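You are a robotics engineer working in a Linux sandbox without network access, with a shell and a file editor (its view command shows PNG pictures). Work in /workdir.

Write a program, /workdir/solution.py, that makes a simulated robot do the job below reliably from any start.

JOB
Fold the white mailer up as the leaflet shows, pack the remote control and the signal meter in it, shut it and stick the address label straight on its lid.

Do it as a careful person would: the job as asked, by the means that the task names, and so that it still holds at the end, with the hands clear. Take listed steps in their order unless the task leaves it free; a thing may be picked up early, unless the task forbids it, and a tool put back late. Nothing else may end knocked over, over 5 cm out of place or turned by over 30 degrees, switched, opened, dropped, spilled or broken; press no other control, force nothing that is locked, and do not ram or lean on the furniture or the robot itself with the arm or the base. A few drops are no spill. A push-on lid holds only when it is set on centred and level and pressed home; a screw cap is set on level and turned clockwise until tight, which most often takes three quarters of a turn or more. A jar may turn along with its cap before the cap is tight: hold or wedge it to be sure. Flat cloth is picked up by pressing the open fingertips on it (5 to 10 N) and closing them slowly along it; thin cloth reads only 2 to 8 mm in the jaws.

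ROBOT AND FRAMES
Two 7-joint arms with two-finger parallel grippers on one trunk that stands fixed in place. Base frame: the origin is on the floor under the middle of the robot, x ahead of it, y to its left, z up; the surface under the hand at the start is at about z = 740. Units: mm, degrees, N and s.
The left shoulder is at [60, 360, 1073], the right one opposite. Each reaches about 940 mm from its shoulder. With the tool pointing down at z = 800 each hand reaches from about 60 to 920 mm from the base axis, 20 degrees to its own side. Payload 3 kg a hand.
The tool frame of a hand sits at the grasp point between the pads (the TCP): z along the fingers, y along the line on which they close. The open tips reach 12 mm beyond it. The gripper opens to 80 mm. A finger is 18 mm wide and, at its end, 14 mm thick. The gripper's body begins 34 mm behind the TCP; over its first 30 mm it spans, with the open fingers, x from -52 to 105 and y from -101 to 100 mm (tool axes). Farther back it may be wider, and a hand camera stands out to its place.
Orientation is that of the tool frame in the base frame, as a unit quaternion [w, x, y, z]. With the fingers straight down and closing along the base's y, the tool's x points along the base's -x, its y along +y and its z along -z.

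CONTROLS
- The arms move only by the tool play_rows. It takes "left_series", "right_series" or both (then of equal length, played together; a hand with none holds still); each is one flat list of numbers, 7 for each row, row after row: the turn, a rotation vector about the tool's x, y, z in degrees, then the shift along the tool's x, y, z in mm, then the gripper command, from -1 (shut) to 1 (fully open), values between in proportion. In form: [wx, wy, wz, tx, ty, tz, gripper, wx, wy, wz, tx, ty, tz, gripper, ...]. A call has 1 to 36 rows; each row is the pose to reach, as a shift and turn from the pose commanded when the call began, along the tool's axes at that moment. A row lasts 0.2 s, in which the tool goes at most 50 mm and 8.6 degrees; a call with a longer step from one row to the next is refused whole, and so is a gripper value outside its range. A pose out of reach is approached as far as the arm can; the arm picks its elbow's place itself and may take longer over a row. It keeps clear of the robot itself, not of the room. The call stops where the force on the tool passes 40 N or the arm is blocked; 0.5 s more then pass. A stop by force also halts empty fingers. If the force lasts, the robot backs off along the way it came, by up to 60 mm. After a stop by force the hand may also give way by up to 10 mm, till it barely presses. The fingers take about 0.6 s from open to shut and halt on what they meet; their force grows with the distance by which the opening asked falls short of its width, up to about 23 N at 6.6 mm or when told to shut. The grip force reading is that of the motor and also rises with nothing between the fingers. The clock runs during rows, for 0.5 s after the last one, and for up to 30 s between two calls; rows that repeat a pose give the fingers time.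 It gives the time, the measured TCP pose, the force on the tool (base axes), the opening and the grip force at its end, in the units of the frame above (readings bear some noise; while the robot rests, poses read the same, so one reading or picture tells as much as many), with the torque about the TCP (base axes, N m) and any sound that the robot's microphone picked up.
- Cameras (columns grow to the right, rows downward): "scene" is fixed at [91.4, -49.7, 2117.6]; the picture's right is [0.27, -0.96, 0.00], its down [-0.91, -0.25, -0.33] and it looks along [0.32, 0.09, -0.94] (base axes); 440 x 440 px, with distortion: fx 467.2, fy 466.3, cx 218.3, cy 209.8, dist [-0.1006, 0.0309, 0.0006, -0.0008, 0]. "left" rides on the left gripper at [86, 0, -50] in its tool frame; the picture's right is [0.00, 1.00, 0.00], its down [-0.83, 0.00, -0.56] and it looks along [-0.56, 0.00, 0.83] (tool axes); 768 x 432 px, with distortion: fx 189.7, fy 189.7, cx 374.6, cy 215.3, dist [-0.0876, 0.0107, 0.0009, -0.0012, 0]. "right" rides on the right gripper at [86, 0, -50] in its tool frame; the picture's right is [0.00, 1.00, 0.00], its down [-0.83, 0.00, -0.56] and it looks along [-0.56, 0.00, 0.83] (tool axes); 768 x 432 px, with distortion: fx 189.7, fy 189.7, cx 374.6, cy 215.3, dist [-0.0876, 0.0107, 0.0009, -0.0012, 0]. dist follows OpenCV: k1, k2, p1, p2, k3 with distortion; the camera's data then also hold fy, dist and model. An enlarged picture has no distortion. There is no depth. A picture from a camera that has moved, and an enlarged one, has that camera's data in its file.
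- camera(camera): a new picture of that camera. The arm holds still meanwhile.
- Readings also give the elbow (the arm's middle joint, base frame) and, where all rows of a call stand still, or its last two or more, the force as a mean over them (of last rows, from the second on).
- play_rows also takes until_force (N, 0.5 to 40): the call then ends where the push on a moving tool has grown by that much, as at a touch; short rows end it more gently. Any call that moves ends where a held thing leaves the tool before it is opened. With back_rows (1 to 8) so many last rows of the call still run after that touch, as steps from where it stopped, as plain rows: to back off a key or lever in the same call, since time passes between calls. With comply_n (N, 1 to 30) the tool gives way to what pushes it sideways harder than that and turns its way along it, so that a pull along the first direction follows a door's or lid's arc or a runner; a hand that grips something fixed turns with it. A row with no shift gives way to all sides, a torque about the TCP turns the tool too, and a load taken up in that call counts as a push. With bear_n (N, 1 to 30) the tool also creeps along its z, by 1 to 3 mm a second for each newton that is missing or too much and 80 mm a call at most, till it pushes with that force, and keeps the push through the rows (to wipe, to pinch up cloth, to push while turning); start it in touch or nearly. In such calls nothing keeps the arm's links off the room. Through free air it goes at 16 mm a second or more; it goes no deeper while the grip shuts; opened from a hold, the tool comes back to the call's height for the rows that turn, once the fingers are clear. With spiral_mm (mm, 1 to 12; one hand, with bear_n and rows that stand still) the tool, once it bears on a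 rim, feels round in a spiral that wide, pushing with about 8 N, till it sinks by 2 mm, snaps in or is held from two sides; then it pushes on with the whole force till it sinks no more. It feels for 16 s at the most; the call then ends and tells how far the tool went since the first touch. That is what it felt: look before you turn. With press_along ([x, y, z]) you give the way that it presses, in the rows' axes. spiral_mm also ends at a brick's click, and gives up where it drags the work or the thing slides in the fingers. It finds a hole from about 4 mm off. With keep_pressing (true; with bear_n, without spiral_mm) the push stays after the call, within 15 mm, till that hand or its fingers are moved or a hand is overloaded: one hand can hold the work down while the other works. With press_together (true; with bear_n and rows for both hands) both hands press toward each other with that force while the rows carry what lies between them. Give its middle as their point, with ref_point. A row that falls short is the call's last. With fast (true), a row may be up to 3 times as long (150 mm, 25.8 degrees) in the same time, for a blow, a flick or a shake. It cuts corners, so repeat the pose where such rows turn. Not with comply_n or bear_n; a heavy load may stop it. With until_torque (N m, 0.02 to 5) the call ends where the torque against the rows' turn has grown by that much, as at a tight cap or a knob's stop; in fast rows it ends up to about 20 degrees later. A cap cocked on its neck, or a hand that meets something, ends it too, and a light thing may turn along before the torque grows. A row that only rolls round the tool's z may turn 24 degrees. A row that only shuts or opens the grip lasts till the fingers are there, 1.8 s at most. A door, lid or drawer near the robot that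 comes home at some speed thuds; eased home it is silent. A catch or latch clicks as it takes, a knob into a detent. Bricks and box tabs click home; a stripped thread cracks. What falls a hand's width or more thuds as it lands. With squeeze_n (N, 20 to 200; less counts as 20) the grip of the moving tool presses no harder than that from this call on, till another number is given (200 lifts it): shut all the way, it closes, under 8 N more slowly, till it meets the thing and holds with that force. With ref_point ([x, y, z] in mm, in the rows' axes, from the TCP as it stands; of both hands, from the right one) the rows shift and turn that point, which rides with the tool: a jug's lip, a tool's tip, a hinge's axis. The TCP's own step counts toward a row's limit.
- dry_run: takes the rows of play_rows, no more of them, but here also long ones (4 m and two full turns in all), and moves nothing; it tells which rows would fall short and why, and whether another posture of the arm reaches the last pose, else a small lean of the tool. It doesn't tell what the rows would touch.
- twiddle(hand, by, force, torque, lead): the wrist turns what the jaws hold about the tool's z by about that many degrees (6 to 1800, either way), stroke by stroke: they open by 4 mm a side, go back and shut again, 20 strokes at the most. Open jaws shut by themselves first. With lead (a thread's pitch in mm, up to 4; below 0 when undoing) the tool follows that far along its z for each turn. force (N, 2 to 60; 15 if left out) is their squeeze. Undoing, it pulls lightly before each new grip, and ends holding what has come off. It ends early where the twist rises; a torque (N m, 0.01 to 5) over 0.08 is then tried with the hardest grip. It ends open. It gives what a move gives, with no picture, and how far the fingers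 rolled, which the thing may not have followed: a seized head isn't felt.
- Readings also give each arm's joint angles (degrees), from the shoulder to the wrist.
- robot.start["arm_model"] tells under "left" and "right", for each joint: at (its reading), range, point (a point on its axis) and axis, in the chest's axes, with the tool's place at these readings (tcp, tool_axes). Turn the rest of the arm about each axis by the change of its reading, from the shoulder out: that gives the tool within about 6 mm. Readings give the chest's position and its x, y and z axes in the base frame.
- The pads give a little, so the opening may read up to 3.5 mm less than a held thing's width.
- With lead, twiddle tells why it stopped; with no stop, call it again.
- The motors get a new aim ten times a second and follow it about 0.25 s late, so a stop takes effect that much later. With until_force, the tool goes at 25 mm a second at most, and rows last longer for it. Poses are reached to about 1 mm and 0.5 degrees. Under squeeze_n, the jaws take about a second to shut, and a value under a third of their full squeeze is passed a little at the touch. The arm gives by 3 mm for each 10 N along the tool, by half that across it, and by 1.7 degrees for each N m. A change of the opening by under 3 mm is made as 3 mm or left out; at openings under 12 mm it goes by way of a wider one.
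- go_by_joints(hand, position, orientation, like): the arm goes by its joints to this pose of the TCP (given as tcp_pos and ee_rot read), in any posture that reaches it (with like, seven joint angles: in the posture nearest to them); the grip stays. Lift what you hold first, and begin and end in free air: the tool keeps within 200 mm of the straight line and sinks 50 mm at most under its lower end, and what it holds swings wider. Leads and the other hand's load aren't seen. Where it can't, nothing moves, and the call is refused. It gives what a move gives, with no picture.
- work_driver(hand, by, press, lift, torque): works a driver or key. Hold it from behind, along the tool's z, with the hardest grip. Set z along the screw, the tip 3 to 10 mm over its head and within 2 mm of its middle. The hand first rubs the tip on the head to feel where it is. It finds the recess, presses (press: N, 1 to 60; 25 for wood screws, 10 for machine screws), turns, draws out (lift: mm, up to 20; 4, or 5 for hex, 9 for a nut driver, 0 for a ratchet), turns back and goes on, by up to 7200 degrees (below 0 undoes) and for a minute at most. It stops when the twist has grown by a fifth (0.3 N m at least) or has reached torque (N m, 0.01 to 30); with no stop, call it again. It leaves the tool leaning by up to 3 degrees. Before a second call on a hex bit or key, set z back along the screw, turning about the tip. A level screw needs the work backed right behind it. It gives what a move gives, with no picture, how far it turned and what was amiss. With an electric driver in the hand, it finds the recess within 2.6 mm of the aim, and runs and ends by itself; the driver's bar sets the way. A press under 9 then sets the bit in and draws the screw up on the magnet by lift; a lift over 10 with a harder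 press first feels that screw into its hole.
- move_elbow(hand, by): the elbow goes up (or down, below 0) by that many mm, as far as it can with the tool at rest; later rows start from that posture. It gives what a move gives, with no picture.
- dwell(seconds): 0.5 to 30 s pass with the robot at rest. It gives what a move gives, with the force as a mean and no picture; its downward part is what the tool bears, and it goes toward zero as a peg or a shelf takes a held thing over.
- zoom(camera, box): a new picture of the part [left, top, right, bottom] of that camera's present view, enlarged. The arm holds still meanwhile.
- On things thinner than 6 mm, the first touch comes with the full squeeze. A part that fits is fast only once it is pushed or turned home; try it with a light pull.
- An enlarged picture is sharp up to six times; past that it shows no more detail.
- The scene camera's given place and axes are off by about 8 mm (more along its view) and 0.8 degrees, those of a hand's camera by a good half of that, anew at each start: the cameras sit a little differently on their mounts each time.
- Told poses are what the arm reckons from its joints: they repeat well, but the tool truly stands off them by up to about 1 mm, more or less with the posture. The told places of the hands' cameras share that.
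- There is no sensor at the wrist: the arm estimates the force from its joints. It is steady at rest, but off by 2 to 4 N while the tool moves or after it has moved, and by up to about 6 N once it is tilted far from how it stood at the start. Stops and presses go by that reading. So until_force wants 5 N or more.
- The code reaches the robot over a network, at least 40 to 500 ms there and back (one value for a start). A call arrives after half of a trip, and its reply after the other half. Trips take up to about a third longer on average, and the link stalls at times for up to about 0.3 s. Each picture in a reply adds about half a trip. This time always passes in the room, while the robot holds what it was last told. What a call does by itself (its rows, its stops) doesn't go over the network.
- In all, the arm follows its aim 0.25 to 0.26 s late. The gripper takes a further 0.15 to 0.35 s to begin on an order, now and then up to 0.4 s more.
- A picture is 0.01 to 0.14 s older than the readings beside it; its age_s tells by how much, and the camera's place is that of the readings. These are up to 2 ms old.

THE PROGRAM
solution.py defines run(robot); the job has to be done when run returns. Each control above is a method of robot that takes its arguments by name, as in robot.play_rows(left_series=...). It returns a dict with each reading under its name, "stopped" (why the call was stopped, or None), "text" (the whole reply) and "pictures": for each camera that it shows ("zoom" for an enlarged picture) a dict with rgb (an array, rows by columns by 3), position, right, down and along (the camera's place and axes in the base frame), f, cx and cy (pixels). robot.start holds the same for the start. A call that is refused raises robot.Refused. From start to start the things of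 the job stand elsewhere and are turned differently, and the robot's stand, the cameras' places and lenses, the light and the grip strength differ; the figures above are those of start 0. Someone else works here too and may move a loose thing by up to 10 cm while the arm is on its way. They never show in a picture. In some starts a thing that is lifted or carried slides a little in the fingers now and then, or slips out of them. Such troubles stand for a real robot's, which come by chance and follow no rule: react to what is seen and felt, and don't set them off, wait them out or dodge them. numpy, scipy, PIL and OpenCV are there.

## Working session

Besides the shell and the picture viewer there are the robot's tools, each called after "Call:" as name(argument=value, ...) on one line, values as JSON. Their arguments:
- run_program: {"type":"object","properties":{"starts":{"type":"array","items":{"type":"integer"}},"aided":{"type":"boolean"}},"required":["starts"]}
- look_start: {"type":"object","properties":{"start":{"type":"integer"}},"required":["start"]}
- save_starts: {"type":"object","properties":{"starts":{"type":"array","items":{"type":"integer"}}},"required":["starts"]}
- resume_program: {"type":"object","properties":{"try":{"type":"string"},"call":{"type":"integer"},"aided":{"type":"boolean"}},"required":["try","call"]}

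Start 0 reads:
clock: 0.0
left_tcp_pos: [461.7, 276.3, 992.7]
left_ee_rot: [0.0, 0.0, 1.0, 0.0]
left_wrist_force: [0.0, 0.0, 0.0]
left_wrist_torque: [0.0, 0.0, 0.0]
left_width: 79.9
left_finger_force: 0.1
left_joint angles: [6.2, -17.5, 5.7, 150.1, 2.3, 47.4, 10.1]
left_elbow: [41.8, 354.0, 1399.2]
right_tcp_pos: [516.3, -112.9, 1010.8]
right_ee_rot: [0.0, 0.0, 1.0, 0.0]
right_wrist_force: [0.0, 0.0, 0.0]
right_wrist_torque: [0.0, 0.0, 0.0]
right_width: 79.9
right_finger_force: 0.0
right_joint angles: [23.5, -0.8, 4.9, 129.0, 0.1, 51.9, 28.3]
right_elbow: [128.1, -322.9, 1390.0]
chest position: [-0.1, 0.1, 1073.1]
chest axes: [[1.0, 0.0004, 0.0], [-0.0004, 1.0, 0.0], [0.0, 0.0, 1.0]]
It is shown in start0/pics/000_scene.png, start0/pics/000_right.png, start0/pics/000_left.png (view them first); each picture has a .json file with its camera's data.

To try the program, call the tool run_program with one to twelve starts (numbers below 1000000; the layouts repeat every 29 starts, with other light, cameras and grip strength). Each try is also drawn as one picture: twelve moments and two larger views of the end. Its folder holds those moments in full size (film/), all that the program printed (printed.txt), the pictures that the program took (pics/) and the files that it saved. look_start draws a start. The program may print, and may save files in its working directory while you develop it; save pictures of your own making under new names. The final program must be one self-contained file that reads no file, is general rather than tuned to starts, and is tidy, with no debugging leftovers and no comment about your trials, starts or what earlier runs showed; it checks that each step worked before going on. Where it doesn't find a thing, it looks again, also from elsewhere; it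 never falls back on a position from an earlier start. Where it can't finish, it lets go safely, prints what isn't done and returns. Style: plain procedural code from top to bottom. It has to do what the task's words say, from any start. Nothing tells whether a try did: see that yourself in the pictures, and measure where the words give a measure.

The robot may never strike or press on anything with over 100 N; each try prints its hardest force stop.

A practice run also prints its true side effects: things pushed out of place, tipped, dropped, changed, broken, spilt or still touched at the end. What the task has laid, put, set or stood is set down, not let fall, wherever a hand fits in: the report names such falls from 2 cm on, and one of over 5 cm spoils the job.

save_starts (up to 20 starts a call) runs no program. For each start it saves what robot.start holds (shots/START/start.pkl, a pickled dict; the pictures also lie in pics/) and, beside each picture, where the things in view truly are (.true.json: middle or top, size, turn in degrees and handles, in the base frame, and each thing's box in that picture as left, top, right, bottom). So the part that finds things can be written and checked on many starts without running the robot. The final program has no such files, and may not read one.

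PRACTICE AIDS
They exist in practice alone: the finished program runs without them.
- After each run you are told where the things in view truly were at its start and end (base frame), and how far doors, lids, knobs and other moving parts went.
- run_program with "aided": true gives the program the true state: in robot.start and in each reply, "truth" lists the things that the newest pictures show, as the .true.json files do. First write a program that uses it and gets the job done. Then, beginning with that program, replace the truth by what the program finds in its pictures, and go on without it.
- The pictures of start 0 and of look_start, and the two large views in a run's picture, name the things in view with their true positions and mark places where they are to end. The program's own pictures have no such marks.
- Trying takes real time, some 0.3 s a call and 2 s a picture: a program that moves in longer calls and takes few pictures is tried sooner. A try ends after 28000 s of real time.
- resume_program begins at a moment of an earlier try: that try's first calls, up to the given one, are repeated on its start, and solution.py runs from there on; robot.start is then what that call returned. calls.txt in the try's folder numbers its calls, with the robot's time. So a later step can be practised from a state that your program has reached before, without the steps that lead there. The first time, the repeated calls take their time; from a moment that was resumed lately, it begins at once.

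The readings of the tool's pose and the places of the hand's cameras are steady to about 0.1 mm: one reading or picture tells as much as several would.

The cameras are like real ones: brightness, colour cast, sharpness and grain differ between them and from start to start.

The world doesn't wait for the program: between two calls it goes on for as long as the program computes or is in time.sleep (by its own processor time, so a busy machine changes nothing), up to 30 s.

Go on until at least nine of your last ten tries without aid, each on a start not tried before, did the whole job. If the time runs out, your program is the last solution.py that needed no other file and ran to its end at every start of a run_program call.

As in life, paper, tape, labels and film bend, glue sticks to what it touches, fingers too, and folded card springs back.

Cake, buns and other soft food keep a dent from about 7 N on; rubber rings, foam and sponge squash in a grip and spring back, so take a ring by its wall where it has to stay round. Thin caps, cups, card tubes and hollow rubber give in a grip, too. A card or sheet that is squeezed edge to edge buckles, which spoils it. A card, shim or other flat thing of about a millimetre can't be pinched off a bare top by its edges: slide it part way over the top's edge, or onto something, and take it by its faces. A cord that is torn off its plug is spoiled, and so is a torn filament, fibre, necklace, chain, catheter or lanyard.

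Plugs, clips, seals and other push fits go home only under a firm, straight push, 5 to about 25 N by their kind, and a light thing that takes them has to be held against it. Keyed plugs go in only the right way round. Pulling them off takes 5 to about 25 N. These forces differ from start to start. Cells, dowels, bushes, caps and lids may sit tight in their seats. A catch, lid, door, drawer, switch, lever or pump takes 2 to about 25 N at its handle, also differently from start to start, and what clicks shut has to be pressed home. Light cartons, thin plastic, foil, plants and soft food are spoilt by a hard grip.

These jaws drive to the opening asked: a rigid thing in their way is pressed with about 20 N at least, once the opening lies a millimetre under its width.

```bash
cd /workdir; ls -laR . | head -50; cat start0/pics/*.json; nproc; free -g; python3 -c "import cv2, scipy, numpy; print(cv2.__version__, scipy.__version__, numpy.__version__)"
```

```text
.:
total 16
drwxr-xr-x  4 agent agent 4096 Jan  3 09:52 .
drwxr-xr-x 22 root  root  4096 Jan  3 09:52 ..
drwxr-xr-x  2 agent agent 4096 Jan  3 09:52 pics
drwxr-xr-x  3 agent agent 4096 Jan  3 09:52 start0

./pics:
total 8
drwxr-xr-x 2 agent agent 4096 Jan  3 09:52 .
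drwxr-xr-x 4 agent agent 4096 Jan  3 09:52 ..

./start0:
total 12
drwxr-xr-x 3 agent agent 4096 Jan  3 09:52 .
drwxr-xr-x 4 agent agent 4096 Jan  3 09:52 ..
drwxr-xr-x 2 agent agent 4096 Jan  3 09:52 pics

./start0/pics:
total 1328
drwxr-xr-x 2 agent agent   4096 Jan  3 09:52 .
drwxr-xr-x 3 agent agent   4096 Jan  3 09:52 ..
-rw-r--r-- 1 agent agent    270 Jan  1  1970 000_left.json
-rw-r--r-- 1 agent agent 499917 Jan  1  1970 000_left.png
-rw-r--r-- 1 agent agent    273 Jan  1  1970 000_right.json
-rw-r--r-- 1 agent agent 517014 Jan  1  1970 000_right.png
-rw-r--r-- 1 agent agent    274 Jan  1  1970 000_scene.json
-rw-r--r-- 1 agent agent 313344 Jan  1  1970 000_scene.png
{"position": [375.8, 278.5, 1042.4], "right": [-0.0018, 1.0, 0.0015], "down": [0.827, 0.0007, 0.5623], "along": [0.5623, 0.0022, -0.827], "f": 189.7, "cx": 374.6, "cy": 215.3, "fy": 189.7, "dist": [-0.0876, 0.0107, 0.0009, -0.0012, 0], "model": "radial", "age_s": 0.049}{"position": [429.3, -113.6, 1061.9], "right": [-0.0013, 1.0, 0.0014], "down": [0.8272, 0.0003, 0.5618], "along": [0.5618, 0.0019, -0.8272], "f": 189.7, "cx": 374.6, "cy": 215.3, "fy": 189.7, "dist": [-0.0876, 0.0107, 0.0009, -0.0012, 0], "model": "radial", "age_s": 0.016}{"position": [91.4, -49.7, 2117.6], "right": [0.2665, -0.9638, 0.0], "down": [-0.9099, -0.2516, -0.3298], "along": [0.3178, 0.0879, -0.9441], "f": 467.2, "cx": 218.3, "cy": 209.8, "fy": 466.3, "dist": [-0.1006, 0.0309, 0.0006, -0.0008, 0], "model": "radial", "age_s": 0.017}2
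               total        used        free      shared  buff/cache   available
Mem:               3           0           3           0           0           3
Swap:              0           0           0
4.12.0 1.16.1 2.3.5
```

View /workdir/start0/pics/000_scene.png

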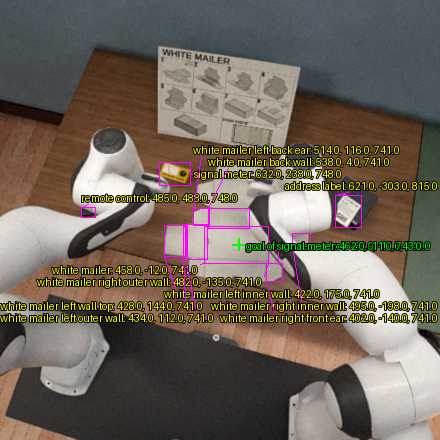

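View /workdir/start0/pics/000_right.png

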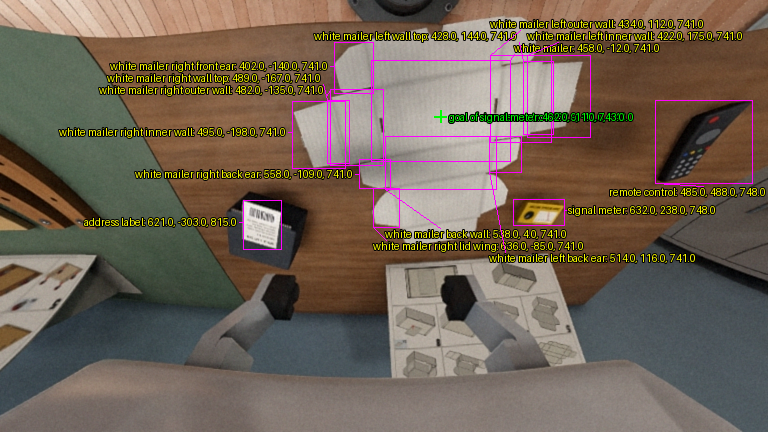

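View /workdir/start0/pics/000_left.png

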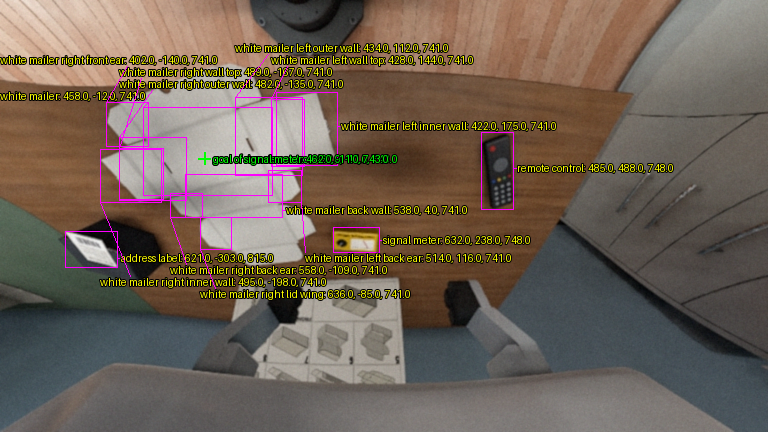

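Call:
save_starts(starts=[0,1,2,3,4,5,6,7,8,9,10,11,12,13,14,15,16,17,18,19])

```text
shots/0: start.pkl, pics/000_scene.true.json, pics/000_right.true.json, pics/000_left.true.json
shots/1: start.pkl, pics/000_scene.true.json, pics/000_right.true.json, pics/000_left.true.json
shots/2: start.pkl, pics/000_scene.true.json, pics/000_right.true.json, pics/000_left.true.json
shots/3: start.pkl, pics/000_scene.true.json, pics/000_right.true.json, pics/000_left.true.json
shots/4: start.pkl, pics/000_scene.true.json, pics/000_right.true.json, pics/000_left.true.json
shots/5: start.pkl, pics/000_scene.true.json, pics/000_right.true.json, pics/000_left.true.json
shots/6: start.pkl, pics/000_scene.true.json, pics/000_right.true.json, pics/000_left.true.json
shots/7: start.pkl, pics/000_scene.true.json, pics/000_right.true.json, pics/000_left.true.json
shots/8: start.pkl, pics/000_scene.true.json, pics/000_right.true.json, pics/000_left.true.json
shots/9: start.pkl, pics/000_scene.true.json, pics/000_right.true.json, pics/000_left.true.json
shots/10: start.pkl, pics/000_scene.true.json, pics/000_right.true.json, pics/000_left.true.json
shots/11: start.pkl, pics/000_scene.true.json, pics/000_right.true.json, pics/000_left.true.json
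shots/12: start.pkl, pics/000_scene.true.json, pics/000_right.true.json, pics/000_left.true.json
shots/13: start.pkl, pics/000_scene.true.json, pics/000_right.true.json, pics/000_left.true.json
shots/14: start.pkl, pics/000_scene.true.json, pics/000_right.true.json, pics/000_left.true.json
shots/15: start.pkl, pics/000_scene.true.json, pics/000_right.true.json, pics/000_left.true.json
shots/16: start.pkl, pics/000_scene.true.json, pics/000_right.true.json, pics/000_left.true.json
shots/17: start.pkl, pics/000_scene.true.json, pics/000_right.true.json, pics/000_left.true.json
shots/18: start.pkl, pics/000_scene.true.json, pics/000_right.true.json, pics/000_left.true.json
shots/19: start.pkl, pics/000_scene.true.json, pics/000_right.true.json, pics/000_left.true.json
```

Call:
save_starts(starts=[20,21,22,23,24,25,26,27,28])

```text
shots/20: start.pkl, pics/000_scene.true.json, pics/000_right.true.json, pics/000_left.true.json
shots/21: start.pkl, pics/000_scene.true.json, pics/000_right.true.json, pics/000_left.true.json
shots/22: start.pkl, pics/000_scene.true.json, pics/000_right.true.json, pics/000_left.true.json
shots/23: start.pkl, pics/000_scene.true.json, pics/000_right.true.json, pics/000_left.true.json
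shots/24: start.pkl, pics/000_scene.true.json, pics/000_right.true.json, pics/000_left.true.json
shots/25: start.pkl, pics/000_scene.true.json, pics/000_right.true.json, pics/000_left.true.json
shots/26: start.pkl, pics/000_scene.true.json, pics/000_right.true.json, pics/000_left.true.json
shots/27: start.pkl, pics/000_scene.true.json, pics/000_right.true.json, pics/000_left.true.json
shots/28: start.pkl, pics/000_scene.true.json, pics/000_right.true.json, pics/000_left.true.json
```

```bash
cd /workdir; ls shots/0 shots/0/pics; cat shots/0/pics/000_right.true.json; echo; python3 -c "
import pickle
s=pickle.load(open('shots/0/start.pkl','rb'))
for k,v in s.items():
    if k=='pictures':
        for c,p in v.items(): print(c,{a:(b if a!='rgb' else b.shape) for a,b in p.items()})
    else: print(k,':',v)
"
```

```text
shots/0:
pics
start.pkl

shots/0/pics:
000_left.json
000_left.png
000_left.true.json
000_right.json
000_right.png
000_right.true.json
000_scene.json
000_scene.png
000_scene.true.json
{"time_s": 0.0, "things": [{"name": "white mailer", "centre": [458.0, -12.0, 741.0], "size": [191.0, 103.0, 3.0], "yaw": -79.0, "tilt": 0, "foot_top_z": [740.0, 743.0], "box": [371, 60, 510, 161]}, {"name": "remote control", "centre": [485.0, 488.0, 748.0], "size": [132.0, 40.0, 16.0], "yaw": -155.0, "tilt": 0, "foot_top_z": [740.0, 755.0], "box": [655, 100, 752, 183]}, {"name": "white mailer inside", "top": [462.0, -11.0, 743.0], "size": [147.0, 76.0], "yaw": -79.0}, {"name": "signal meter", "centre": [632.0, 238.0, 748.0], "size": [90.0, 50.0, 17.0], "yaw": -94.0, "tilt": 0, "foot_top_z": [740.0, 757.0], "box": [513, 199, 564, 225]}, {"name": "address label", "centre": [621.0, -303.0, 815.0], "size": [60.0, 84.0, 0.0], "yaw": -112.0, "tilt": 0, "foot_top_z": [814.0, 816.0], "box":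 [243, 200, 281, 249]}, {"name": "white mailer right outer wall", "centre": [482.0, -135.0, 741.0], "moves": "turns", "axis": [-0.98, -0.19, 0.0], "pivot": [477.0, -106.0, 741.0], "now": -0.0, "shut_open": [90.0, 0.0], "box": [330, 89, 383, 165]}, {"name": "white mailer right back ear", "centre": [558.0, -109.0, 741.0], "handles": [[558.0, -127.0, 741.0]], "moves": "turns", "axis": [-0.98, -0.19, 0.0], "pivot": [556.0, -87.0, 741.0], "now": 0.0, "shut_open": [90.0, 0.0], "box": [359, 159, 390, 188]}, {"name": "white mailer left inner wall", "centre": [422.0, 175.0, 741.0], "handles": [[418.0, 196.0, 741.0]], "moves": "turns", "axis": [0.98, 0.19, 0.0], "pivot": [427.0, 147.0, 741.0], "now": -0.0, "shut_open": [90.0, 0.0], "box": [527, 55, 590, 137]}, {"name": "white mailer right wall top", "centre": [489.0, -167.0, 741.0], "moves": "turns", "axis": [-0.98, -0.19, 0.0], "pivot": [488.0, -164.0, 741.0], "now": -0.0, "shut_open": [90.0, 0.0], "box": [327, 100, 349, 163]}, {"name": "white mailer right inner wall", "centre": [495.0, -198.0, 741.0], "handles": [[499.0, -219.0, 741.0]], "moves": "turns", "axis": [-0.98, -0.19, 0.0], "pivot": [489.0, -170.0, 741.0], "now": -0.0, "shut_open": [90.0, 0.0], "box": [292, 101, 345, 168]}, {"name": "white mailer left wall top", "centre": [428.0, 144.0, 741.0], "moves": "turns", "axis": [0.98, 0.19, 0.0], "pivot": [429.0, 140.0, 741.0], "now": -0.0, "shut_open": [90.0, 0.0], "box": [523, 61, 553, 134]}, {"name": "white mailer right front ear", "centre": [402.0, -140.0, 741.0], "handles": [[409.0, -156.0, 741.0]], "moves": "turns", "axis": [-0.98, -0.19, 0.0], "pivot": [396.0, -118.0, 741.0], "now": -0.0, "shut_open": [90.0, 0.0], "box": [334, 42, 373, 93]}, {"name": "white mailer back wall", "centre": [538.0, 4.0, 741.0], "moves": "turns",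 "axis": [0.19, -0.98, 0.0], "pivot": [509.0, -2.0, 741.0], "now": -0.0, "shut_open": [90.0, 0.0], "box": [385, 136, 496, 189]}, {"name": "white mailer right lid wing", "centre": [636.0, -85.0, 741.0], "handles": [[650.0, -103.0, 741.0]], "moves": "turns", "axis": [-0.98, -0.19, 0.0], "pivot": [630.0, -64.0, 741.0], "now": 0.0, "shut_open": [90.0, 0.0], "box": [373, 188, 399, 227]}, {"name": "white mailer left outer wall", "centre": [434.0, 112.0, 741.0], "moves": "turns", "axis": [0.98, 0.19, 0.0], "pivot": [440.0, 82.0, 741.0], "now": -0.0, "shut_open": [90.0, 0.0], "box": [490, 55, 551, 142]}, {"name": "white mailer left back ear", "centre": [514.0, 116.0, 741.0], "handles": [[507.0, 132.0, 741.0]], "moves": "turns", "axis": [0.98, 0.19, 0.0], "pivot": [521.0, 95.0, 741.0], "now": 0.0, "shut_open": [90.0, 0.0], "box": [489, 136, 521, 172]}]}
stopped : None
text : clock: 0.0
left_tcp_pos: [461.7, 276.3, 992.7]
left_ee_rot: [0.0, 0.0, 1.0, 0.0]
left_wrist_force: [0.0, 0.0, 0.0]
left_wrist_torque: [0.0, 0.0, 0.0]
left_width: 79.9
left_finger_force: 0.1
left_joint angles: [6.2, -17.5, 5.7, 150.1, 2.3, 47.4, 10.1]
left_elbow: [41.8, 354.0, 1399.2]
right_tcp_pos: [516.3, -112.9, 1010.8]
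right_ee_rot: [0.0, 0.0, 1.0, 0.0]
right_wrist_force: [0.0, 0.0, 0.0]
right_wrist_torque: [0.0, 0.0, 0.0]
right_width: 79.9
right_finger_force: 0.0
right_joint angles: [23.5, -0.8, 4.9, 129.0, 0.1, 51.9, 28.3]
right_elbow: [128.1, -322.9, 1390.0]
chest position: [-0.1, 0.1, 1073.1]
chest axes: [[1.0, 0.0004, 0.0], [-0.0004, 1.0, 0.0], [0.0, 0.0, 1.0]]
clock : 0.0
left_tcp_pos : [461.7, 276.3, 992.7]
left_ee_rot : [0.0, 0.0, 1.0, 0.0]
left_wrist_force : [0.0, 0.0, 0.0]
left_wrist_torque : [0.0, 0.0, 0.0]
left_width : 79.9
left_finger_force : 0.1
left_joint angles : [6.2, -17.5, 5.7, 150.1, 2.3, 47.4, 10.1]
left_elbow : [41.8, 354.0, 1399.2]
right_tcp_pos : [516.3, -112.9, 1010.8]
right_ee_rot : [0.0, 0.0, 1.0, 0.0]
right_wrist_force : [0.0, 0.0, 0.0]
right_wrist_torque : [0.0, 0.0, 0.0]
right_width : 79.9
right_finger_force : 0.0
right_joint angles : [23.5, -0.8, 4.9, 129.0, 0.1, 51.9, 28.3]
right_elbow : [128.1, -322.9, 1390.0]
chest position : [-0.1, 0.1, 1073.1]
chest axes : [[1.0, 0.0004, 0.0], [-0.0004, 1.0, 0.0], [0.0, 0.0, 1.0]]
scene {'position': array([  91.4,  -49.7, 2117.6]), 'right': array([ 0.2665, -0.9638,  0.    ]), 'down': array([-0.9099, -0.2516, -0.3298]), 'along': array([ 0.3178,  0.0879, -0.9441]), 'f': 467.2, 'cx': 218.3, 'cy': 209.8, 'fy': 466.3, 'dist': array([-0.1006,  0.0309,  0.0006, -0.0008,  0.    ]), 'model': 'radial', 'age_s': 0.017, 'rgb': (440, 440, 3)}
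right {'position': array([ 429.3, -113.6, 1061.9]), 'right': array([-0.0013,  1.    ,  0.0014]), 'down': array([8.272e-01, 3.000e-04, 5.618e-01]), 'along': array([ 0.5618,  0.0019, -0.8272]), 'f': 189.7, 'cx': 374.6, 'cy': 215.3, 'fy': 189.7, 'dist': array([-0.0876,  0.0107,  0.0009, -0.0012,  0.    ]), 'model': 'radial', 'age_s': 0.016, 'rgb': (432, 768, 3)}
left {'position': array([ 375.8,  278.5, 1042.4]), 'right': array([-0.0018,  1.    ,  0.0015]), 'down': array([8.270e-01, 7.000e-04, 5.623e-01]), 'along': array([ 0.5623,  0.0022, -0.827 ]), 'f': 189.7, 'cx': 374.6, 'cy': 215.3, 'fy': 189.7, 'dist': array([-0.0876,  0.0107,  0.0009, -0.0012,  0.    ]), 'model': 'radial', 'age_s': 0.049, 'rgb': (432, 768, 3)}
arm_model : {'left': {'at': [6.16, -17.54, 5.7, 150.1, 2.3, 47.37, 10.07], 'range': [[-164.0, 164.0], [-99.0, 99.0], [-164.0, 164.0], [6.0, 174.0], [-164.0, 164.0], [-33.0, 179.0], [-209.0, 119.0]], 'point': [[60.0, 360.0, 0.0], [60.0, 360.0, 0.0], [-34.7, 370.2, 301.3], [42.2, 353.7, 326.0], [374.9, 291.5, 126.7], [374.9, 291.5, 126.7], [461.6, 276.2, 19.8]], 'axis': [[0.0, 0.0, -1.0], [0.1073, 0.9942, 0.0], [0.2997, -0.0324, -0.9535], [0.201, 0.9791, 0.03], [-0.7247, 0.1281, 0.677], [0.1744, 0.9847, 0.0005], [-0.0005, -0.0004, 1.0]], 'slides': [False, False, False, False, False, False, False], 'tcp': [461.7, 276.2, -80.2], 'tool_axes': [[-1.0, -0.0004, -0.0005], [-0.0004, 1.0, 0.0004], [0.0005, 0.0004, -1.0]]}, 'right': {'at': [23.53, -0.85, 4.87, 128.99, 0.09, 51.85, 28.34], 'range': [[-164.0, 164.0], [-99.0, 99.0], [-164.0, 164.0], [6.0, 174.0], [-164.0, 164.0], [-33.0, 179.0], [-209.0, 119.0]], 'point': [[60.0, -360.0, 0.0], [60.0, -360.0, 0.0], [55.7, -361.9, 316.0], [128.3, -322.6, 317.2], [438.8, -154.9, 144.9], [438.8, -154.9, 144.9], [516.3, -113.1, 37.9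]], 'axis': [[0.0, 0.0, 1.0], [-0.3993, 0.9168, 0.0], [-0.0136, -0.0059, 0.9999], [-0.4757, 0.8796, -0.0013], [0.6921, 0.3735, -0.6177], [-0.4748, 0.8801, 0.0], [0.0, 0.0001, -1.0]], 'slides': [False, False, False, False, False, False, False], 'tcp': [516.3, -113.1, -62.1], 'tool_axes': [[-1.0, -0.0002, 0.0], [-0.0002, 1.0, 0.0001], [0.0, 0.0001, -1.0]]}}
```

```bash
cd /workdir; python3 -c "
import json,glob
for s in range(29):
    T={}
    for f in glob.glob(f'shots/{s}/pics/*.true.json'):
        for t in json.load(open(f))['things']: T[t['name']]=t
    print(s, len(T))
    for n,t in T.items():
        if 'moves' not in t: print('   ',n,t.get('centre',t.get('top')),t['size'],t['yaw'],t.get('tilt'))
"
python3 -c "
import json,glob
names=set()
for s in range(29):
    for f in glob.glob(f'/workdir/shots/{s}/pics/*.true.json'):
        for t in json.load(open(f))['things']: names.add(t['name'])
print(sorted(names))"
```

```text
0 16
    white mailer [458.0, -12.0, 741.0] [191.0, 103.0, 3.0] -79.0 0
    remote control [485.0, 488.0, 748.0] [132.0, 40.0, 16.0] -155.0 0
    white mailer inside [462.0, -11.0, 743.0] [147.0, 76.0] -79.0 None
    signal meter [632.0, 238.0, 748.0] [90.0, 50.0, 17.0] -94.0 0
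    address label [621.0, -303.0, 815.0] [60.0, 84.0, 0.0] -112.0 0
1 16
    white mailer [376.0, -50.0, 741.0] [191.0, 103.0, 3.0] -88.0 0
    remote control [443.0, 286.0, 748.0] [132.0, 40.0, 16.0] -112.0 0
    white mailer inside [380.0, -50.0, 743.0] [147.0, 76.0] -88.0 None
    signal meter [667.0, 296.0, 748.0] [90.0, 50.0, 17.0] -174.0 0
    address label [560.0, -399.0, 815.0] [60.0, 84.0, 0.0] -82.0 0
    label feeder [601.0, -393.0, 777.0] [120.0, 118.0, 75.0] -82.0 0
    leaflet [790.0, -65.0, 873.0] [420.0, 193.0, 265.0] -85.0 0
2 16
    white mailer [526.0, 139.0, 741.0] [191.0, 103.0, 3.0] -89.0 0
    remote control [548.0, 489.0, 748.0] [132.0, 40.0, 16.0] 56.0 0
    white mailer inside [530.0, 139.0, 743.0] [147.0, 76.0] -89.0 None
    signal meter [679.0, 460.0, 748.0] [90.0, 50.0, 17.0] 163.0 0
    address label [754.0, -183.0, 815.0] [60.0, 84.0, 0.0] -80.0 0
3 16
    white mailer [506.0, 157.0, 741.0] [191.0, 103.0, 3.0] -72.0 0
    remote control [635.0, 424.0, 748.0] [132.0, 40.0, 16.0] 76.0 0
    white mailer inside [510.0, 158.0, 743.0] [147.0, 76.0] -72.0 None
    signal meter [753.0, 358.0, 748.0] [90.0, 50.0, 17.0] 175.0 0
    address label [709.0, -274.0, 815.0] [60.0, 84.0, 0.0] -88.0 0
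4 16
    white mailer [472.0, -112.0, 741.0] [191.0, 103.0, 3.0] -117.0 0
    remote control [515.0, 335.0, 748.0] [132.0, 40.0, 16.0] 50.0 0
    white mailer inside [476.0, -114.0, 743.0] [147.0, 76.0] -117.0 None
    signal meter [653.0, 264.0, 748.0] [90.0, 50.0, 17.0] -165.0 0
    address label [686.0, -390.0, 815.0] [60.0, 84.0, 0.0] -91.0 0
5 16
    white mailer [464.0, 17.0, 741.0] [191.0, 103.0, 3.0] -164.0 0
    remote control [457.0, 347.0, 748.0] [132.0, 40.0, 16.0] 11.0 0
    white mailer inside [465.0, 13.0, 743.0] [147.0, 76.0] -164.0 None
    signal meter [597.0, 201.0, 748.0] [90.0, 50.0, 17.0] -18.0 0
    address label [641.0, -383.0, 815.0] [60.0, 84.0, 0.0] -99.0 0
    label feeder [681.0, -389.0, 777.0] [120.0, 118.0, 75.0] -99.0 0
6 16
    white mailer [563.0, 106.0, 741.0] [191.0, 103.0, 3.0] 57.0 0
    remote control [354.0, 369.0, 748.0] [132.0, 40.0, 16.0] 37.0 0
    white mailer inside [560.0, 108.0, 743.0] [147.0, 76.0] 57.0 None
    signal meter [561.0, 431.0, 748.0] [90.0, 50.0, 17.0] -84.0 0
    address label [608.0, -239.0, 815.0] [60.0, 84.0, 0.0] -93.0 0
7 16
    white mailer [606.0, 4.0, 741.0] [191.0, 103.0, 3.0] 62.0 0
    remote control [725.0, 408.0, 748.0] [132.0, 40.0, 16.0] 68.0 0
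    white mailer inside [603.0, 5.0, 743.0] [147.0, 76.0] 62.0 None
    signal meter [492.0, 307.0, 748.0] [90.0, 50.0, 17.0] 11.0 0
    address label [501.0, -385.0, 815.0] [60.0, 84.0, 0.0] -76.0 0
8 16
    white mailer [366.0, -142.0, 741.0] [191.0, 103.0, 3.0] -89.0 0
    remote control [603.0, 197.0, 748.0] [132.0, 40.0, 16.0] 171.0 0
    white mailer inside [370.0, -142.0, 743.0] [147.0, 76.0] -89.0 None
    signal meter [340.0, 211.0, 748.0] [90.0, 50.0, 17.0] -119.0 0
    address label [622.0, -359.0, 815.0] [60.0, 84.0, 0.0] -86.0 0
    label feeder [663.0, -356.0, 777.0] [120.0, 118.0, 75.0] -86.0 0
    leaflet [824.0, -17.0, 873.0] [420.0, 193.0, 265.0] -90.0 0
9 16
    white mailer [466.0, 72.0, 741.0] [191.0, 103.0, 3.0] -150.0 0
    remote control [390.0, 382.0, 748.0] [132.0, 40.0, 16.0] -140.0 0
    white mailer inside [468.0, 69.0, 743.0] [147.0, 76.0] -150.0 None
    signal meter [709.0, 356.0, 748.0] [90.0, 50.0, 17.0] -154.0 0
    address label [585.0, -319.0, 815.0] [60.0, 84.0, 0.0] -55.0 0
    label feeder [619.0, -296.0, 777.0] [120.0, 118.0, 75.0] -55.0 0
    leaflet [844.0, -26.0, 873.0] [420.0, 193.0, 265.0] -98.0 0
10 16
    white mailer [600.0, 135.0, 741.0] [191.0, 103.0, 3.0] -89.0 0
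    remote control [505.0, 563.0, 748.0] [132.0, 40.0, 16.0] 176.0 0
    white mailer inside [604.0, 135.0, 743.0] [147.0, 76.0] -89.0 None
    signal meter [684.0, 539.0, 748.0] [90.0, 50.0, 17.0] -175.0 0
    address label [661.0, -220.0, 815.0] [60.0, 84.0, 0.0] -91.0 0
11 16
    white mailer [553.0, 176.0, 741.0] [191.0, 103.0, 3.0] -114.0 0
    remote control [772.0, 422.0, 748.0] [132.0, 40.0, 16.0] 70.0 0
    white mailer inside [557.0, 174.0, 743.0] [147.0, 76.0] -114.0 None
    signal meter [564.0, 462.0, 748.0] [90.0, 50.0, 17.0] -13.0 0
    address label [700.0, -87.0, 815.0] [60.0, 84.0, 0.0] -122.0 0
    label feeder [735.0, -109.0, 777.0] [120.0, 118.0, 75.0] -122.0 0
12 16
    white mailer [474.0, 94.0, 741.0] [191.0, 103.0, 3.0] 128.0 0
    remote control [475.0, 346.0, 748.0] [132.0, 40.0, 16.0] 66.0 0
    white mailer inside [471.0, 91.0, 743.0] [147.0, 76.0] 128.0 None
    signal meter [656.0, 240.0, 748.0] [90.0, 50.0, 17.0] 19.0 0
    address label [575.0, -309.0, 815.0] [60.0, 84.0, 0.0] -95.0 0
    label feeder [615.0, -313.0, 777.0] [120.0, 118.0, 75.0] -95.0 0
    leaflet [866.0, 11.0, 873.0] [420.0, 193.0, 265.0] -92.0 0
13 16
    white mailer [557.0, 57.0, 741.0] [191.0, 103.0, 3.0] 117.0 0
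    remote control [345.0, 275.0, 748.0] [132.0, 40.0, 16.0] -38.0 0
    white mailer inside [553.0, 56.0, 743.0] [147.0, 76.0] 117.0 None
    signal meter [477.0, 367.0, 748.0] [90.0, 50.0, 17.0] 39.0 0
    address label [378.0, -200.0, 815.0] [60.0, 84.0, 0.0] -105.0 0
    label feeder [417.0, -210.0, 777.0] [120.0, 118.0, 75.0] -105.0 0
14 16
    white mailer [366.0, -58.0, 741.0] [191.0, 103.0, 3.0] -112.0 0
    remote control [393.0, 247.0, 748.0] [132.0, 40.0, 16.0] 159.0 0
    white mailer inside [370.0, -60.0, 743.0] [147.0, 76.0] -112.0 None
    signal meter [559.0, 126.0, 748.0] [90.0, 50.0, 17.0] -14.0 0
    address label [445.0, -445.0, 815.0] [60.0, 84.0, 0.0] -112.0 0
    label feeder [483.0, -460.0, 777.0] [120.0, 118.0, 75.0] -112.0 0
15 16
    white mailer [451.0, 2.0, 741.0] [191.0, 103.0, 3.0] 169.0 0
    remote control [366.0, 236.0, 748.0] [132.0, 40.0, 16.0] 131.0 0
    white mailer inside [451.0, -2.0, 743.0] [147.0, 76.0] 169.0 None
    signal meter [552.0, 160.0, 748.0] [90.0, 50.0, 17.0] -10.0 0
    address label [441.0, -396.0, 815.0] [60.0, 84.0, 0.0] -114.0 0
    label feeder [479.0, -413.0, 777.0] [120.0, 118.0, 75.0] -114.0 0
16 16
    white mailer [436.0, -111.0, 741.0] [191.0, 103.0, 3.0] -92.0 0
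    remote control [578.0, 228.0, 748.0] [132.0, 40.0, 16.0] 97.0 0
    white mailer inside [440.0, -111.0, 743.0] [147.0, 76.0] -92.0 None
    signal meter [643.0, 380.0, 748.0] [90.0, 50.0, 17.0] -121.0 0
    address label [692.0, -338.0, 815.0] [60.0, 84.0, 0.0] -89.0 0
    label feeder [733.0, -337.0, 777.0] [120.0, 118.0, 75.0] -89.0 0
17 16
    white mailer [493.0, 10.0, 741.0] [191.0, 103.0, 3.0] -48.0 0
    remote control [548.0, 282.0, 748.0] [132.0, 40.0, 16.0] 178.0 0
    white mailer inside [495.0, 12.0, 743.0] [147.0, 76.0] -48.0 None
    signal meter [491.0, 427.0, 748.0] [90.0, 50.0, 17.0] 17.0 0
    address label [665.0, -408.0, 815.0] [60.0, 84.0, 0.0] -82.0 0
18 16
    white mailer [377.0, 101.0, 741.0] [191.0, 103.0, 3.0] -94.0 0
    remote control [432.0, 408.0, 748.0] [132.0, 40.0, 16.0] 112.0 0
    white mailer inside [381.0, 100.0, 743.0] [147.0, 76.0] -94.0 None
    signal meter [566.0, 459.0, 748.0] [90.0, 50.0, 17.0] 159.0 0
    address label [545.0, -353.0, 815.0] [60.0, 84.0, 0.0] -91.0 0
    leaflet [789.0, 89.0, 873.0] [420.0, 193.0, 265.0] -84.0 0
19 16
    white mailer [450.0, -75.0, 741.0] [191.0, 103.0, 3.0] -77.0 0
    remote control [504.0, 194.0, 748.0] [132.0, 40.0, 16.0] 137.0 0
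    white mailer inside [454.0, -74.0, 743.0] [147.0, 76.0] -77.0 None
    signal meter [346.0, 265.0, 748.0] [90.0, 50.0, 17.0] 107.0 0
    address label [542.0, -364.0, 815.0] [60.0, 84.0, 0.0] -119.0 0
    label feeder [578.0, -384.0, 777.0] [120.0, 118.0, 75.0] -119.0 0
20 16
    white mailer [468.0, 93.0, 741.0] [191.0, 103.0, 3.0] 58.0 0
    remote control [536.0, 320.0, 748.0] [132.0, 40.0, 16.0] -159.0 0
    white mailer inside [464.0, 95.0, 743.0] [147.0, 76.0] 58.0 None
    signal meter [608.0, 451.0, 748.0] [90.0, 50.0, 17.0] 25.0 0
    address label [558.0, -246.0, 815.0] [60.0, 84.0, 0.0] -54.0 0
    label feeder [591.0, -222.0, 777.0] [120.0, 118.0, 75.0] -54.0 0
21 16
    white mailer [556.0, 108.0, 741.0] [191.0, 103.0, 3.0] 166.0 0
    remote control [488.0, 390.0, 748.0] [132.0, 40.0, 16.0] -57.0 0
    white mailer inside [555.0, 104.0, 743.0] [147.0, 76.0] 166.0 None
    signal meter [770.0, 356.0, 748.0] [90.0, 50.0, 17.0] 7.0 0
    address label [523.0, -337.0, 815.0] [60.0, 84.0, 0.0] -114.0 0
    label feeder [561.0, -354.0, 777.0] [120.0, 118.0, 75.0] -114.0 0
22 16
    white mailer [451.0, -65.0, 741.0] [191.0, 103.0, 3.0] -82.0 0
    remote control [557.0, 352.0, 748.0] [132.0, 40.0, 16.0] -95.0 0
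    white mailer inside [455.0, -64.0, 743.0] [147.0, 76.0] -82.0 None
    signal meter [555.0, 186.0, 748.0] [90.0, 50.0, 17.0] -90.0 0
    address label [482.0, -362.0, 815.0] [60.0, 84.0, 0.0] -114.0 0
    label feeder [519.0, -379.0, 777.0] [120.0, 118.0, 75.0] -114.0 0
    leaflet [816.0, -57.0, 873.0] [420.0, 193.0, 265.0] -95.0 0
23 16
    white mailer [449.0, 100.0, 741.0] [191.0, 103.0, 3.0] 42.0 0
    remote control [455.0, 452.0, 748.0] [132.0, 40.0, 16.0] 10.0 0
    white mailer inside [447.0, 103.0, 743.0] [147.0, 76.0] 42.0 None
    signal meter [573.0, 334.0, 748.0] [90.0, 50.0, 17.0] 104.0 0
    address label [389.0, -262.0, 815.0] [60.0, 84.0, 0.0] -61.0 0
    leaflet [813.0, -13.0, 873.0] [420.0, 193.0, 265.0] -94.0 0
    label feeder [425.0, -242.0, 777.0] [120.0, 118.0, 75.0] -61.0 0
24 16
    white mailer [572.0, 155.0, 741.0] [191.0, 103.0, 3.0] 136.0 0
    remote control [555.0, 496.0, 748.0] [132.0, 40.0, 16.0] 103.0 0
    white mailer inside [569.0, 152.0, 743.0] [147.0, 76.0] 136.0 None
    signal meter [739.0, 428.0, 748.0] [90.0, 50.0, 17.0] -125.0 0
    address label [533.0, -291.0, 815.0] [60.0, 84.0, 0.0] -53.0 0
25 16
    white mailer [383.0, 166.0, 741.0] [191.0, 103.0, 3.0] -126.0 0
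    remote control [384.0, 361.0, 748.0] [132.0, 40.0, 16.0] -180.0 0
    white mailer inside [386.0, 164.0, 743.0] [147.0, 76.0] -126.0 None
    signal meter [460.0, 480.0, 748.0] [90.0, 50.0, 17.0] -10.0 0
    address label [614.0, -254.0, 815.0] [60.0, 84.0, 0.0] -119.0 0
    leaflet [797.0, 72.0, 873.0] [420.0, 193.0, 265.0] -86.0 0
    label feeder [650.0, -274.0, 777.0] [120.0, 118.0, 75.0] -119.0 0
26 16
    white mailer [448.0, 74.0, 741.0] [191.0, 103.0, 3.0] 135.0 0
    remote control [331.0, 466.0, 748.0] [132.0, 40.0, 16.0] -35.0 0
    white mailer inside [445.0, 72.0, 743.0] [147.0, 76.0] 135.0 None
    signal meter [471.0, 260.0, 748.0] [90.0, 50.0, 17.0] -35.0 0
    address label [602.0, -282.0, 815.0] [60.0, 84.0, 0.0] -87.0 0
27 16
    white mailer [530.0, 48.0, 741.0] [191.0, 103.0, 3.0] 120.0 0
    remote control [557.0, 291.0, 748.0] [132.0, 40.0, 16.0] 170.0 0
    white mailer inside [526.0, 46.0, 743.0] [147.0, 76.0] 120.0 None
    signal meter [607.0, 410.0, 748.0] [90.0, 50.0, 17.0] -75.0 0
    address label [679.0, -301.0, 815.0] [60.0, 84.0, 0.0] -77.0 0
    label feeder [719.0, -292.0, 777.0] [120.0, 118.0, 75.0] -77.0 0
    leaflet [863.0, 22.0, 873.0] [420.0, 193.0, 265.0] -88.0 0
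28 16
    white mailer [527.0, 98.0, 741.0] [191.0, 103.0, 3.0] 108.0 0
    remote control [541.0, 389.0, 748.0] [132.0, 40.0, 16.0] -55.0 0
    white mailer inside [524.0, 97.0, 743.0] [147.0, 76.0] 108.0 None
    signal meter [719.0, 380.0, 748.0] [90.0, 50.0, 17.0] 51.0 0
    address label [716.0, -306.0, 815.0] [60.0, 84.0, 0.0] -106.0 0
    label feeder [756.0, -317.0, 777.0] [120.0, 118.0, 75.0] -106.0 0
    leaflet [892.0, 1.0, 873.0] [420.0, 193.0, 265.0] -96.0 0
['address label', 'label feeder', 'leaflet', 'remote control', 'signal meter', 'white mailer', 'white mailer back wall', 'white mailer front wall', 'white mailer inside', 'white mailer left back ear', 'white mailer left front ear', 'white mailer left inner wall', 'white mailer left lid wing', 'white mailer left outer wall', 'white mailer left wall top', 'white mailer lid', 'white mailer right back ear', 'white mailer right front ear', 'white mailer right inner wall', 'white mailer right lid wing', 'white mailer right outer wall', 'white mailer right wall top', 'white mailer tuck flap']
```

```bash
cd /workdir; cat > solution.py <<'EOF'
def run(robot):
    r = robot.zoom(camera="scene", box=[150, 35, 310, 155])
    r = robot.zoom(camera="scene", box=[155, 45, 230, 100])
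    r = robot.zoom(camera="scene", box=[225, 55, 305, 110])
    r = robot.zoom(camera="scene", box=[155, 90, 230, 145])
    r = robot.zoom(camera="scene", box=[220, 95, 300, 150])
    r = robot.zoom(camera="right", box=[280, 10, 600, 240])
    r = robot.zoom(camera="right", box=[220, 180, 320, 280])
    print(r['text'])
    print({k:(v if k!='rgb' else v.shape) for k,v in r['pictures']['zoom'].items()})
    print(robot.start.get('truth'))
EOF
```

```text
(no output)
```

Call:
run_program(starts=[0], aided=true)

```text
start 0: the program ran to its end; ended at 3 s after 7 calls; force stops 0; side effects: none; picture: runs/003_start0/film.png
truly, at the start (base frame, mm): white mailer middle [458.0, -12.0, 741.0], turned -79.0 degrees; remote control middle [485.0, 488.0, 748.0], turned -155.0 degrees; white mailer inside top [462.0, -11.0, 743.0], turned -79.0 degrees; signal meter middle [632.0, 238.0, 748.0], turned -94.0 degrees; address label middle [621.0, -303.0, 815.0], turned -112.0 degrees; white mailer right outer wall middle [482.0, -135.0, 741.0], turned to -0.0 degrees (shut 90.0, open 0.0); white mailer right back ear middle [558.0, -109.0, 741.0], turned to 0.0 degrees (shut 90.0, open 0.0); white mailer left inner wall middle [422.0, 175.0, 741.0], turned to -0.0 degrees (shut 90.0, open 0.0); white mailer right wall top middle [489.0, -167.0, 741.0], turned to -0.0 degrees (shut 90.0, open 0.0); white mailer right inner wall middle [495.0, -198.0, 741.0], turned to -0.0 degrees (shut 90.0, open 0.0); white mailer left wall top middle [428.0, 144.0, 741.0], turned to -0.0 degrees (shut 90.0, open 0.0); white mailer right front ear middle [402.0, -140.0, 741.0], turned to -0.0 degrees (shut 90.0, open 0.0); white mailer back wall middle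 [538.0, 4.0, 741.0], turned to -0.0 degrees (shut 90.0, open 0.0); white mailer right lid wing middle [636.0, -85.0, 741.0], turned to 0.0 degrees (shut 90.0, open 0.0); white mailer left outer wall middle [434.0, 112.0, 741.0], turned to -0.0 degrees (shut 90.0, open 0.0); white mailer left back ear middle [514.0, 116.0, 741.0], turned to 0.0 degrees (shut 90.0, open 0.0)
truly, at the end (base frame, mm): white mailer middle [458.0, -12.0, 741.0], turned -79.0 degrees; remote control middle [485.0, 488.0, 748.0], turned -155.0 degrees; white mailer inside top [462.0, -11.0, 743.0], turned -79.0 degrees; signal meter middle [632.0, 238.0, 748.0], turned -94.0 degrees; address label middle [621.0, -303.0, 815.0], turned -112.0 degrees; white mailer right outer wall middle [482.0, -135.0, 741.0], turned to -0.0 degrees (shut 90.0, open 0.0); white mailer right back ear middle [558.0, -109.0, 741.0], turned to 0.0 degrees (shut 90.0, open 0.0); white mailer left inner wall middle [422.0, 175.0, 741.0], turned to -0.0 degrees (shut 90.0, open 0.0); white mailer right wall top middle [489.0, -167.0, 741.0], turned to -0.0 degrees (shut 90.0, open 0.0); white mailer right inner wall middle [495.0, -198.0, 741.0], turned to -0.0 degrees (shut 90.0, open 0.0); white mailer left wall top middle [428.0, 144.0, 741.0], turned to -0.0 degrees (shut 90.0, open 0.0); white mailer right front ear middle [402.0, -140.0, 741.0], turned to -0.0 degrees (shut 90.0, open 0.0); white mailer back wall middle [538.0, 4.0, 741.0], turned to -0.0 degrees (shut 90.0, open 0.0); white mailer right lid wing middle [636.0, -85.0, 741.0], turned to 0.0 degrees (shut 90.0, open 0.0); white mailer left outer wall middle [434.0, 112.0, 741.0], turned to -0.0 degrees (shut 90.0, open 0.0); white mailer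 left back ear middle [514.0, 116.0, 741.0], turned to 0.0 degrees (shut 90.0, open 0.0)
truly, parts that move: white mailer right outer wall turns from 90 (shut) to 0 (open) degrees: -0 at the start, -0 to -0 on the way, -0 at the end; white mailer right back ear turns from 90 (shut) to 0 (open) degrees: 0 at the start, 0 to 0 on the way, 0 at the end; white mailer left inner wall turns from 90 (shut) to 0 (open) degrees: -0 at the start, -0 to -0 on the way, -0 at the end; white mailer right wall top turns from 90 (shut) to 0 (open) degrees: -0 at the start, -0 to -0 on the way, -0 at the end; white mailer right inner wall turns from 90 (shut) to 0 (open) degrees: -0 at the start, -0 to -0 on the way, -0 at the end; white mailer left wall top turns from 90 (shut) to 0 (open) degrees: -0 at the start, -0 to -0 on the way, -0 at the end; white mailer right front ear turns from 90 (shut) to 0 (open) degrees: -0 at the start, -0 to -0 on the way, -0 at the end; white mailer back wall turns from 90 (shut) to 0 (open) degrees: -0 at the start, -0 to -0 on the way, -0 at the end
 'foot_top_z': [740.0, 757.0]}, {'name': 'address label', 'centre': [621.0, -303.0, 815.0], 'size': [60.0, 84.0, 0.0], 'yaw': -112.0, 'tilt': 0, 'foot_top_z': [814.0, 816.0]}, {'name': 'white mailer right outer wall', 'centre': [482.0, -135.0, 741.0], 'moves': 'turns', 'axis': [-0.98, -0.19, 0.0], 'pivot': [477.0, -106.0, 741.0], 'now': -0.0, 'shut_open': [90.0, 0.0]}, {'name': 'white mailer right back ear', 'centre': [558.0, -109.0, 741.0], 'handles': [[558.0, -127.0, 741.0]], 'moves': 'turns', 'axis': [-0.98, -0.19, 0.0], 'pivot': [556.0, -87.0, 741.0], 'now': 0.0, 'shut_open': [90.0, 0.0]}, {'name': 'white mailer left inner wall', 'centre': [422.0, 175.0, 741.0], 'handles': [[418.0, 196.0, 741.0]],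 'moves': 'turns', 'axis': [0.98, 0.19, 0.0], 'pivot': [427.0, 147.0, 741.0], 'now': -0.0, 'shut_open': [90.0, 0.0]}, {'name': 'white mailer right wall top', 'centre': [489.0, -167.0, 741.0], 'moves': 'turns', 'axis': [-0.98, -0.19, 0.0], 'pivot': [488.0, -164.0, 741.0], 'now': -0.0, 'shut_open': [90.0, 0.0]}, {'name': 'white mailer right inner wall', 'centre': [495.0, -198.0, 741.0], 'handles': [[499.0, -219.0, 741.0]], 'moves': 'turns', 'axis': [-0.98, -0.19, 0.0], 'pivot': [489.0, -170.0, 741.0], 'now': -0.0, 'shut_open': [90.0, 0.0]}, {'name': 'white mailer left wall top', 'centre': [428.0, 144.0, 741.0], 'moves': 'turns', 'axis': [0.98, 0.19, 0.0], 'pivot': [429.0, 140.0, 741.0], 'now': -0.0, 'shut_open': [90.0, 0.0]}, {'name': 'white mailer right front ear', 'centre': [402.0, -140.0, 741.0], 'handles': [[409.0, -156.0, 741.0]], 'moves': 'turns', 'axis': [-0.98, -0.19, 0.0], 'pivot': [396.0, -118.0, 741.0], 'now': -0.0, 'shut_open': [90.0, 0.0]}, {'name': 'white mailer back wall', 'centre': [538.0, 4.0, 741.0], 'moves': 'turns', 'axis': [0.19, -0.98, 0.0], 'pivot': [509.0, -2.0, 741.0], 'now': -0.0, 'shut_open': [90.0, 0.0]}, {'name': 'white mailer right lid wing', 'centre': [636.0, -85.0, 741.0], 'handles': [[650.0, -103.0, 741.0]], 'moves': 'turns', 'axis': [-0.98, -0.19, 0.0], 'pivot': [630.0, -64.0, 741.0], 'now': 0.0, 'shut_open': [90.0, 0.0]}, {'name': 'white mailer left outer wall', 'centre': [434.0, 112.0, 741.0], 'moves': 'turns', 'axis': [0.98, 0.19, 0.0], 'pivot': [440.0, 82.0, 741.0], 'now': -0.0, 'shut_open': [90.0, 0.0]}, {'name': 'white mailer left back ear', 'centre': [514.0, 116.0, 741.0], 'handles': [[507.0, 132.0, 741.0]], 'moves': 'turns', 'axis': [0.98, 0.19, 0.0], 'pivot': [521.0, 95.0, 741.0], 'now': 0.0, 'shut_open': [90.0, 0.0]}]
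```

```bash
cd /workdir; ls -R runs/003_start0; cat runs/003_start0/printed.txt | head -40; cat runs/003_start0/calls.txt
```

```text
runs/003_start0:
calls.txt
film
film.png
pics
printed.txt
solution.py

runs/003_start0/film:
00_0s.png
01_0s.png
02_0s.png
03_0s.png
04_0s.png
05_0s.png
06_3s.png
07_3s.png
08_3s.png
09_3s.png
10_3s.png
11_3s.png

runs/003_start0/pics:
000_left.json
000_left.png
000_right.json
000_right.png
000_scene.json
000_scene.png
001_zoom.json
001_zoom.png
002_zoom.json
002_zoom.png
003_zoom.json
003_zoom.png
004_zoom.json
004_zoom.png
005_zoom.json
005_zoom.png
006_zoom.json
006_zoom.png
007_zoom.json
007_zoom.png
4.07 times; it has an f, cx and cy of its own
{'position': array([ 429.3, -113.5, 1061.9]), 'right': array([-0.0015,  1.    ,  0.0014]), 'down': array([8.272e-01, 4.000e-04, 5.619e-01]), 'along': array([ 0.5619,  0.0019, -0.8272]), 'f': 771.4, 'cx': 832.4, 'cy': 153.6, 'age_s': 0.042, 'rgb': (435, 768, 3)}
[{'name': 'white mailer', 'centre': [458.0, -12.0, 741.0], 'size': [191.0, 103.0, 3.0], 'yaw': -79.0, 'tilt': 0, 'foot_top_z': [740.0, 743.0]}, {'name': 'remote control', 'centre': [485.0, 488.0, 748.0], 'size': [132.0, 40.0, 16.0], 'yaw': -155.0, 'tilt': 0, 'foot_top_z': [740.0, 755.0]}, {'name': 'white mailer inside', 'top': [462.0, -11.0, 743.0], 'size': [147.0, 76.0], 'yaw': -79.0}, {'name': 'signal meter', 'centre': [632.0, 238.0, 748.0], 'size': [90.0, 50.0, 17.0], 'yaw': -94.0, 'tilt': 0, 'foot_top_z': [740.0, 757.0]}, {'name': 'address label', 'centre': [621.0, -303.0, 815.0], 'size': [60.0, 84.0, 0.0], 'yaw': -112.0, 'tilt': 0, 'foot_top_z': [814.0, 816.0]}, {'name': 'white mailer right outer wall', 'centre': [482.0, -135.0, 741.0], 'moves': 'turns', 'axis': [-0.98, -0.19, 0.0], 'pivot': [477.0, -106.0, 741.0], 'now': -0.0, 'shut_open':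 [90.0, 0.0]}, {'name': 'white mailer right back ear', 'centre': [558.0, -109.0, 741.0], 'handles': [[558.0, -127.0, 741.0]], 'moves': 'turns', 'axis': [-0.98, -0.19, 0.0], 'pivot': [556.0, -87.0, 741.0], 'now': 0.0, 'shut_open': [90.0, 0.0]}, {'name': 'white mailer left inner wall', 'centre': [422.0, 175.0, 741.0], 'handles': [[418.0, 196.0, 741.0]], 'moves': 'turns', 'axis': [0.98, 0.19, 0.0], 'pivot': [427.0, 147.0, 741.0], 'now': -0.0, 'shut_open': [90.0, 0.0]}, {'name': 'white mailer right wall top', 'centre': [489.0, -167.0, 741.0], 'moves': 'turns', 'axis': [-0.98, -0.19, 0.0], 'pivot': [488.0, -164.0, 741.0], 'now': -0.0, 'shut_open': [90.0, 0.0]}, {'name': 'white mailer right inner wall', 'centre': [495.0, -198.0, 741.0], 'handles': [[499.0, -219.0, 741.0]], 'moves': 'turns', 'axis': [-0.98, -0.19, 0.0], 'pivot': [489.0, -170.0, 741.0], 'now': -0.0, 'shut_open': [90.0, 0.0]}, {'name': 'white mailer left wall top', 'centre': [428.0, 144.0, 741.0], 'moves': 'turns', 'axis': [0.98, 0.19, 0.0], 'pivot': [429.0, 140.0, 741.0], 'now': -0.0, 'shut_open': [90.0, 0.0]}, {'name': 'white mailer right front ear', 'centre': [402.0, -140.0, 741.0], 'handles': [[409.0, -156.0, 741.0]], 'moves': 'turns', 'axis': [-0.98, -0.19, 0.0], 'pivot': [396.0, -118.0, 741.0], 'now': -0.0, 'shut_open': [90.0, 0.0]}, {'name': 'white mailer back wall', 'centre': [538.0, 4.0, 741.0], 'moves': 'turns', 'axis': [0.19, -0.98, 0.0], 'pivot': [509.0, -2.0, 741.0], 'now': -0.0, 'shut_open': [90.0, 0.0]}, {'name': 'white mailer right lid wing', 'centre': [636.0, -85.0, 741.0], 'handles': [[650.0, -103.0, 741.0]], 'moves': 'turns', 'axis': [-0.98, -0.19, 0.0], 'pivot': [630.0, -64.0, 741.0], 'now': 0.0, 'shut_open': [90.0, 0.0]}, {'name': 'white mailer left outer wall', 'centre': [434.0, 112.0, 741.0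], 'moves': 'turns', 'axis': [0.98, 0.19, 0.0], 'pivot': [440.0, 82.0, 741.0], 'now': -0.0, 'shut_open': [90.0, 0.0]}, {'name': 'white mailer left back ear', 'centre': [514.0, 116.0, 741.0], 'handles': [[507.0, 132.0, 741.0]], 'moves': 'turns', 'axis': [0.98, 0.19, 0.0], 'pivot': [521.0, 95.0, 741.0], 'now': 0.0, 'shut_open': [90.0, 0.0]}]
1 0.2 s zoom
2 0.5 s zoom
3 0.9 s zoom
4 1.3 s zoom
5 1.7 s zoom
6 2.0 s zoom
7 2.5 s zoom
```

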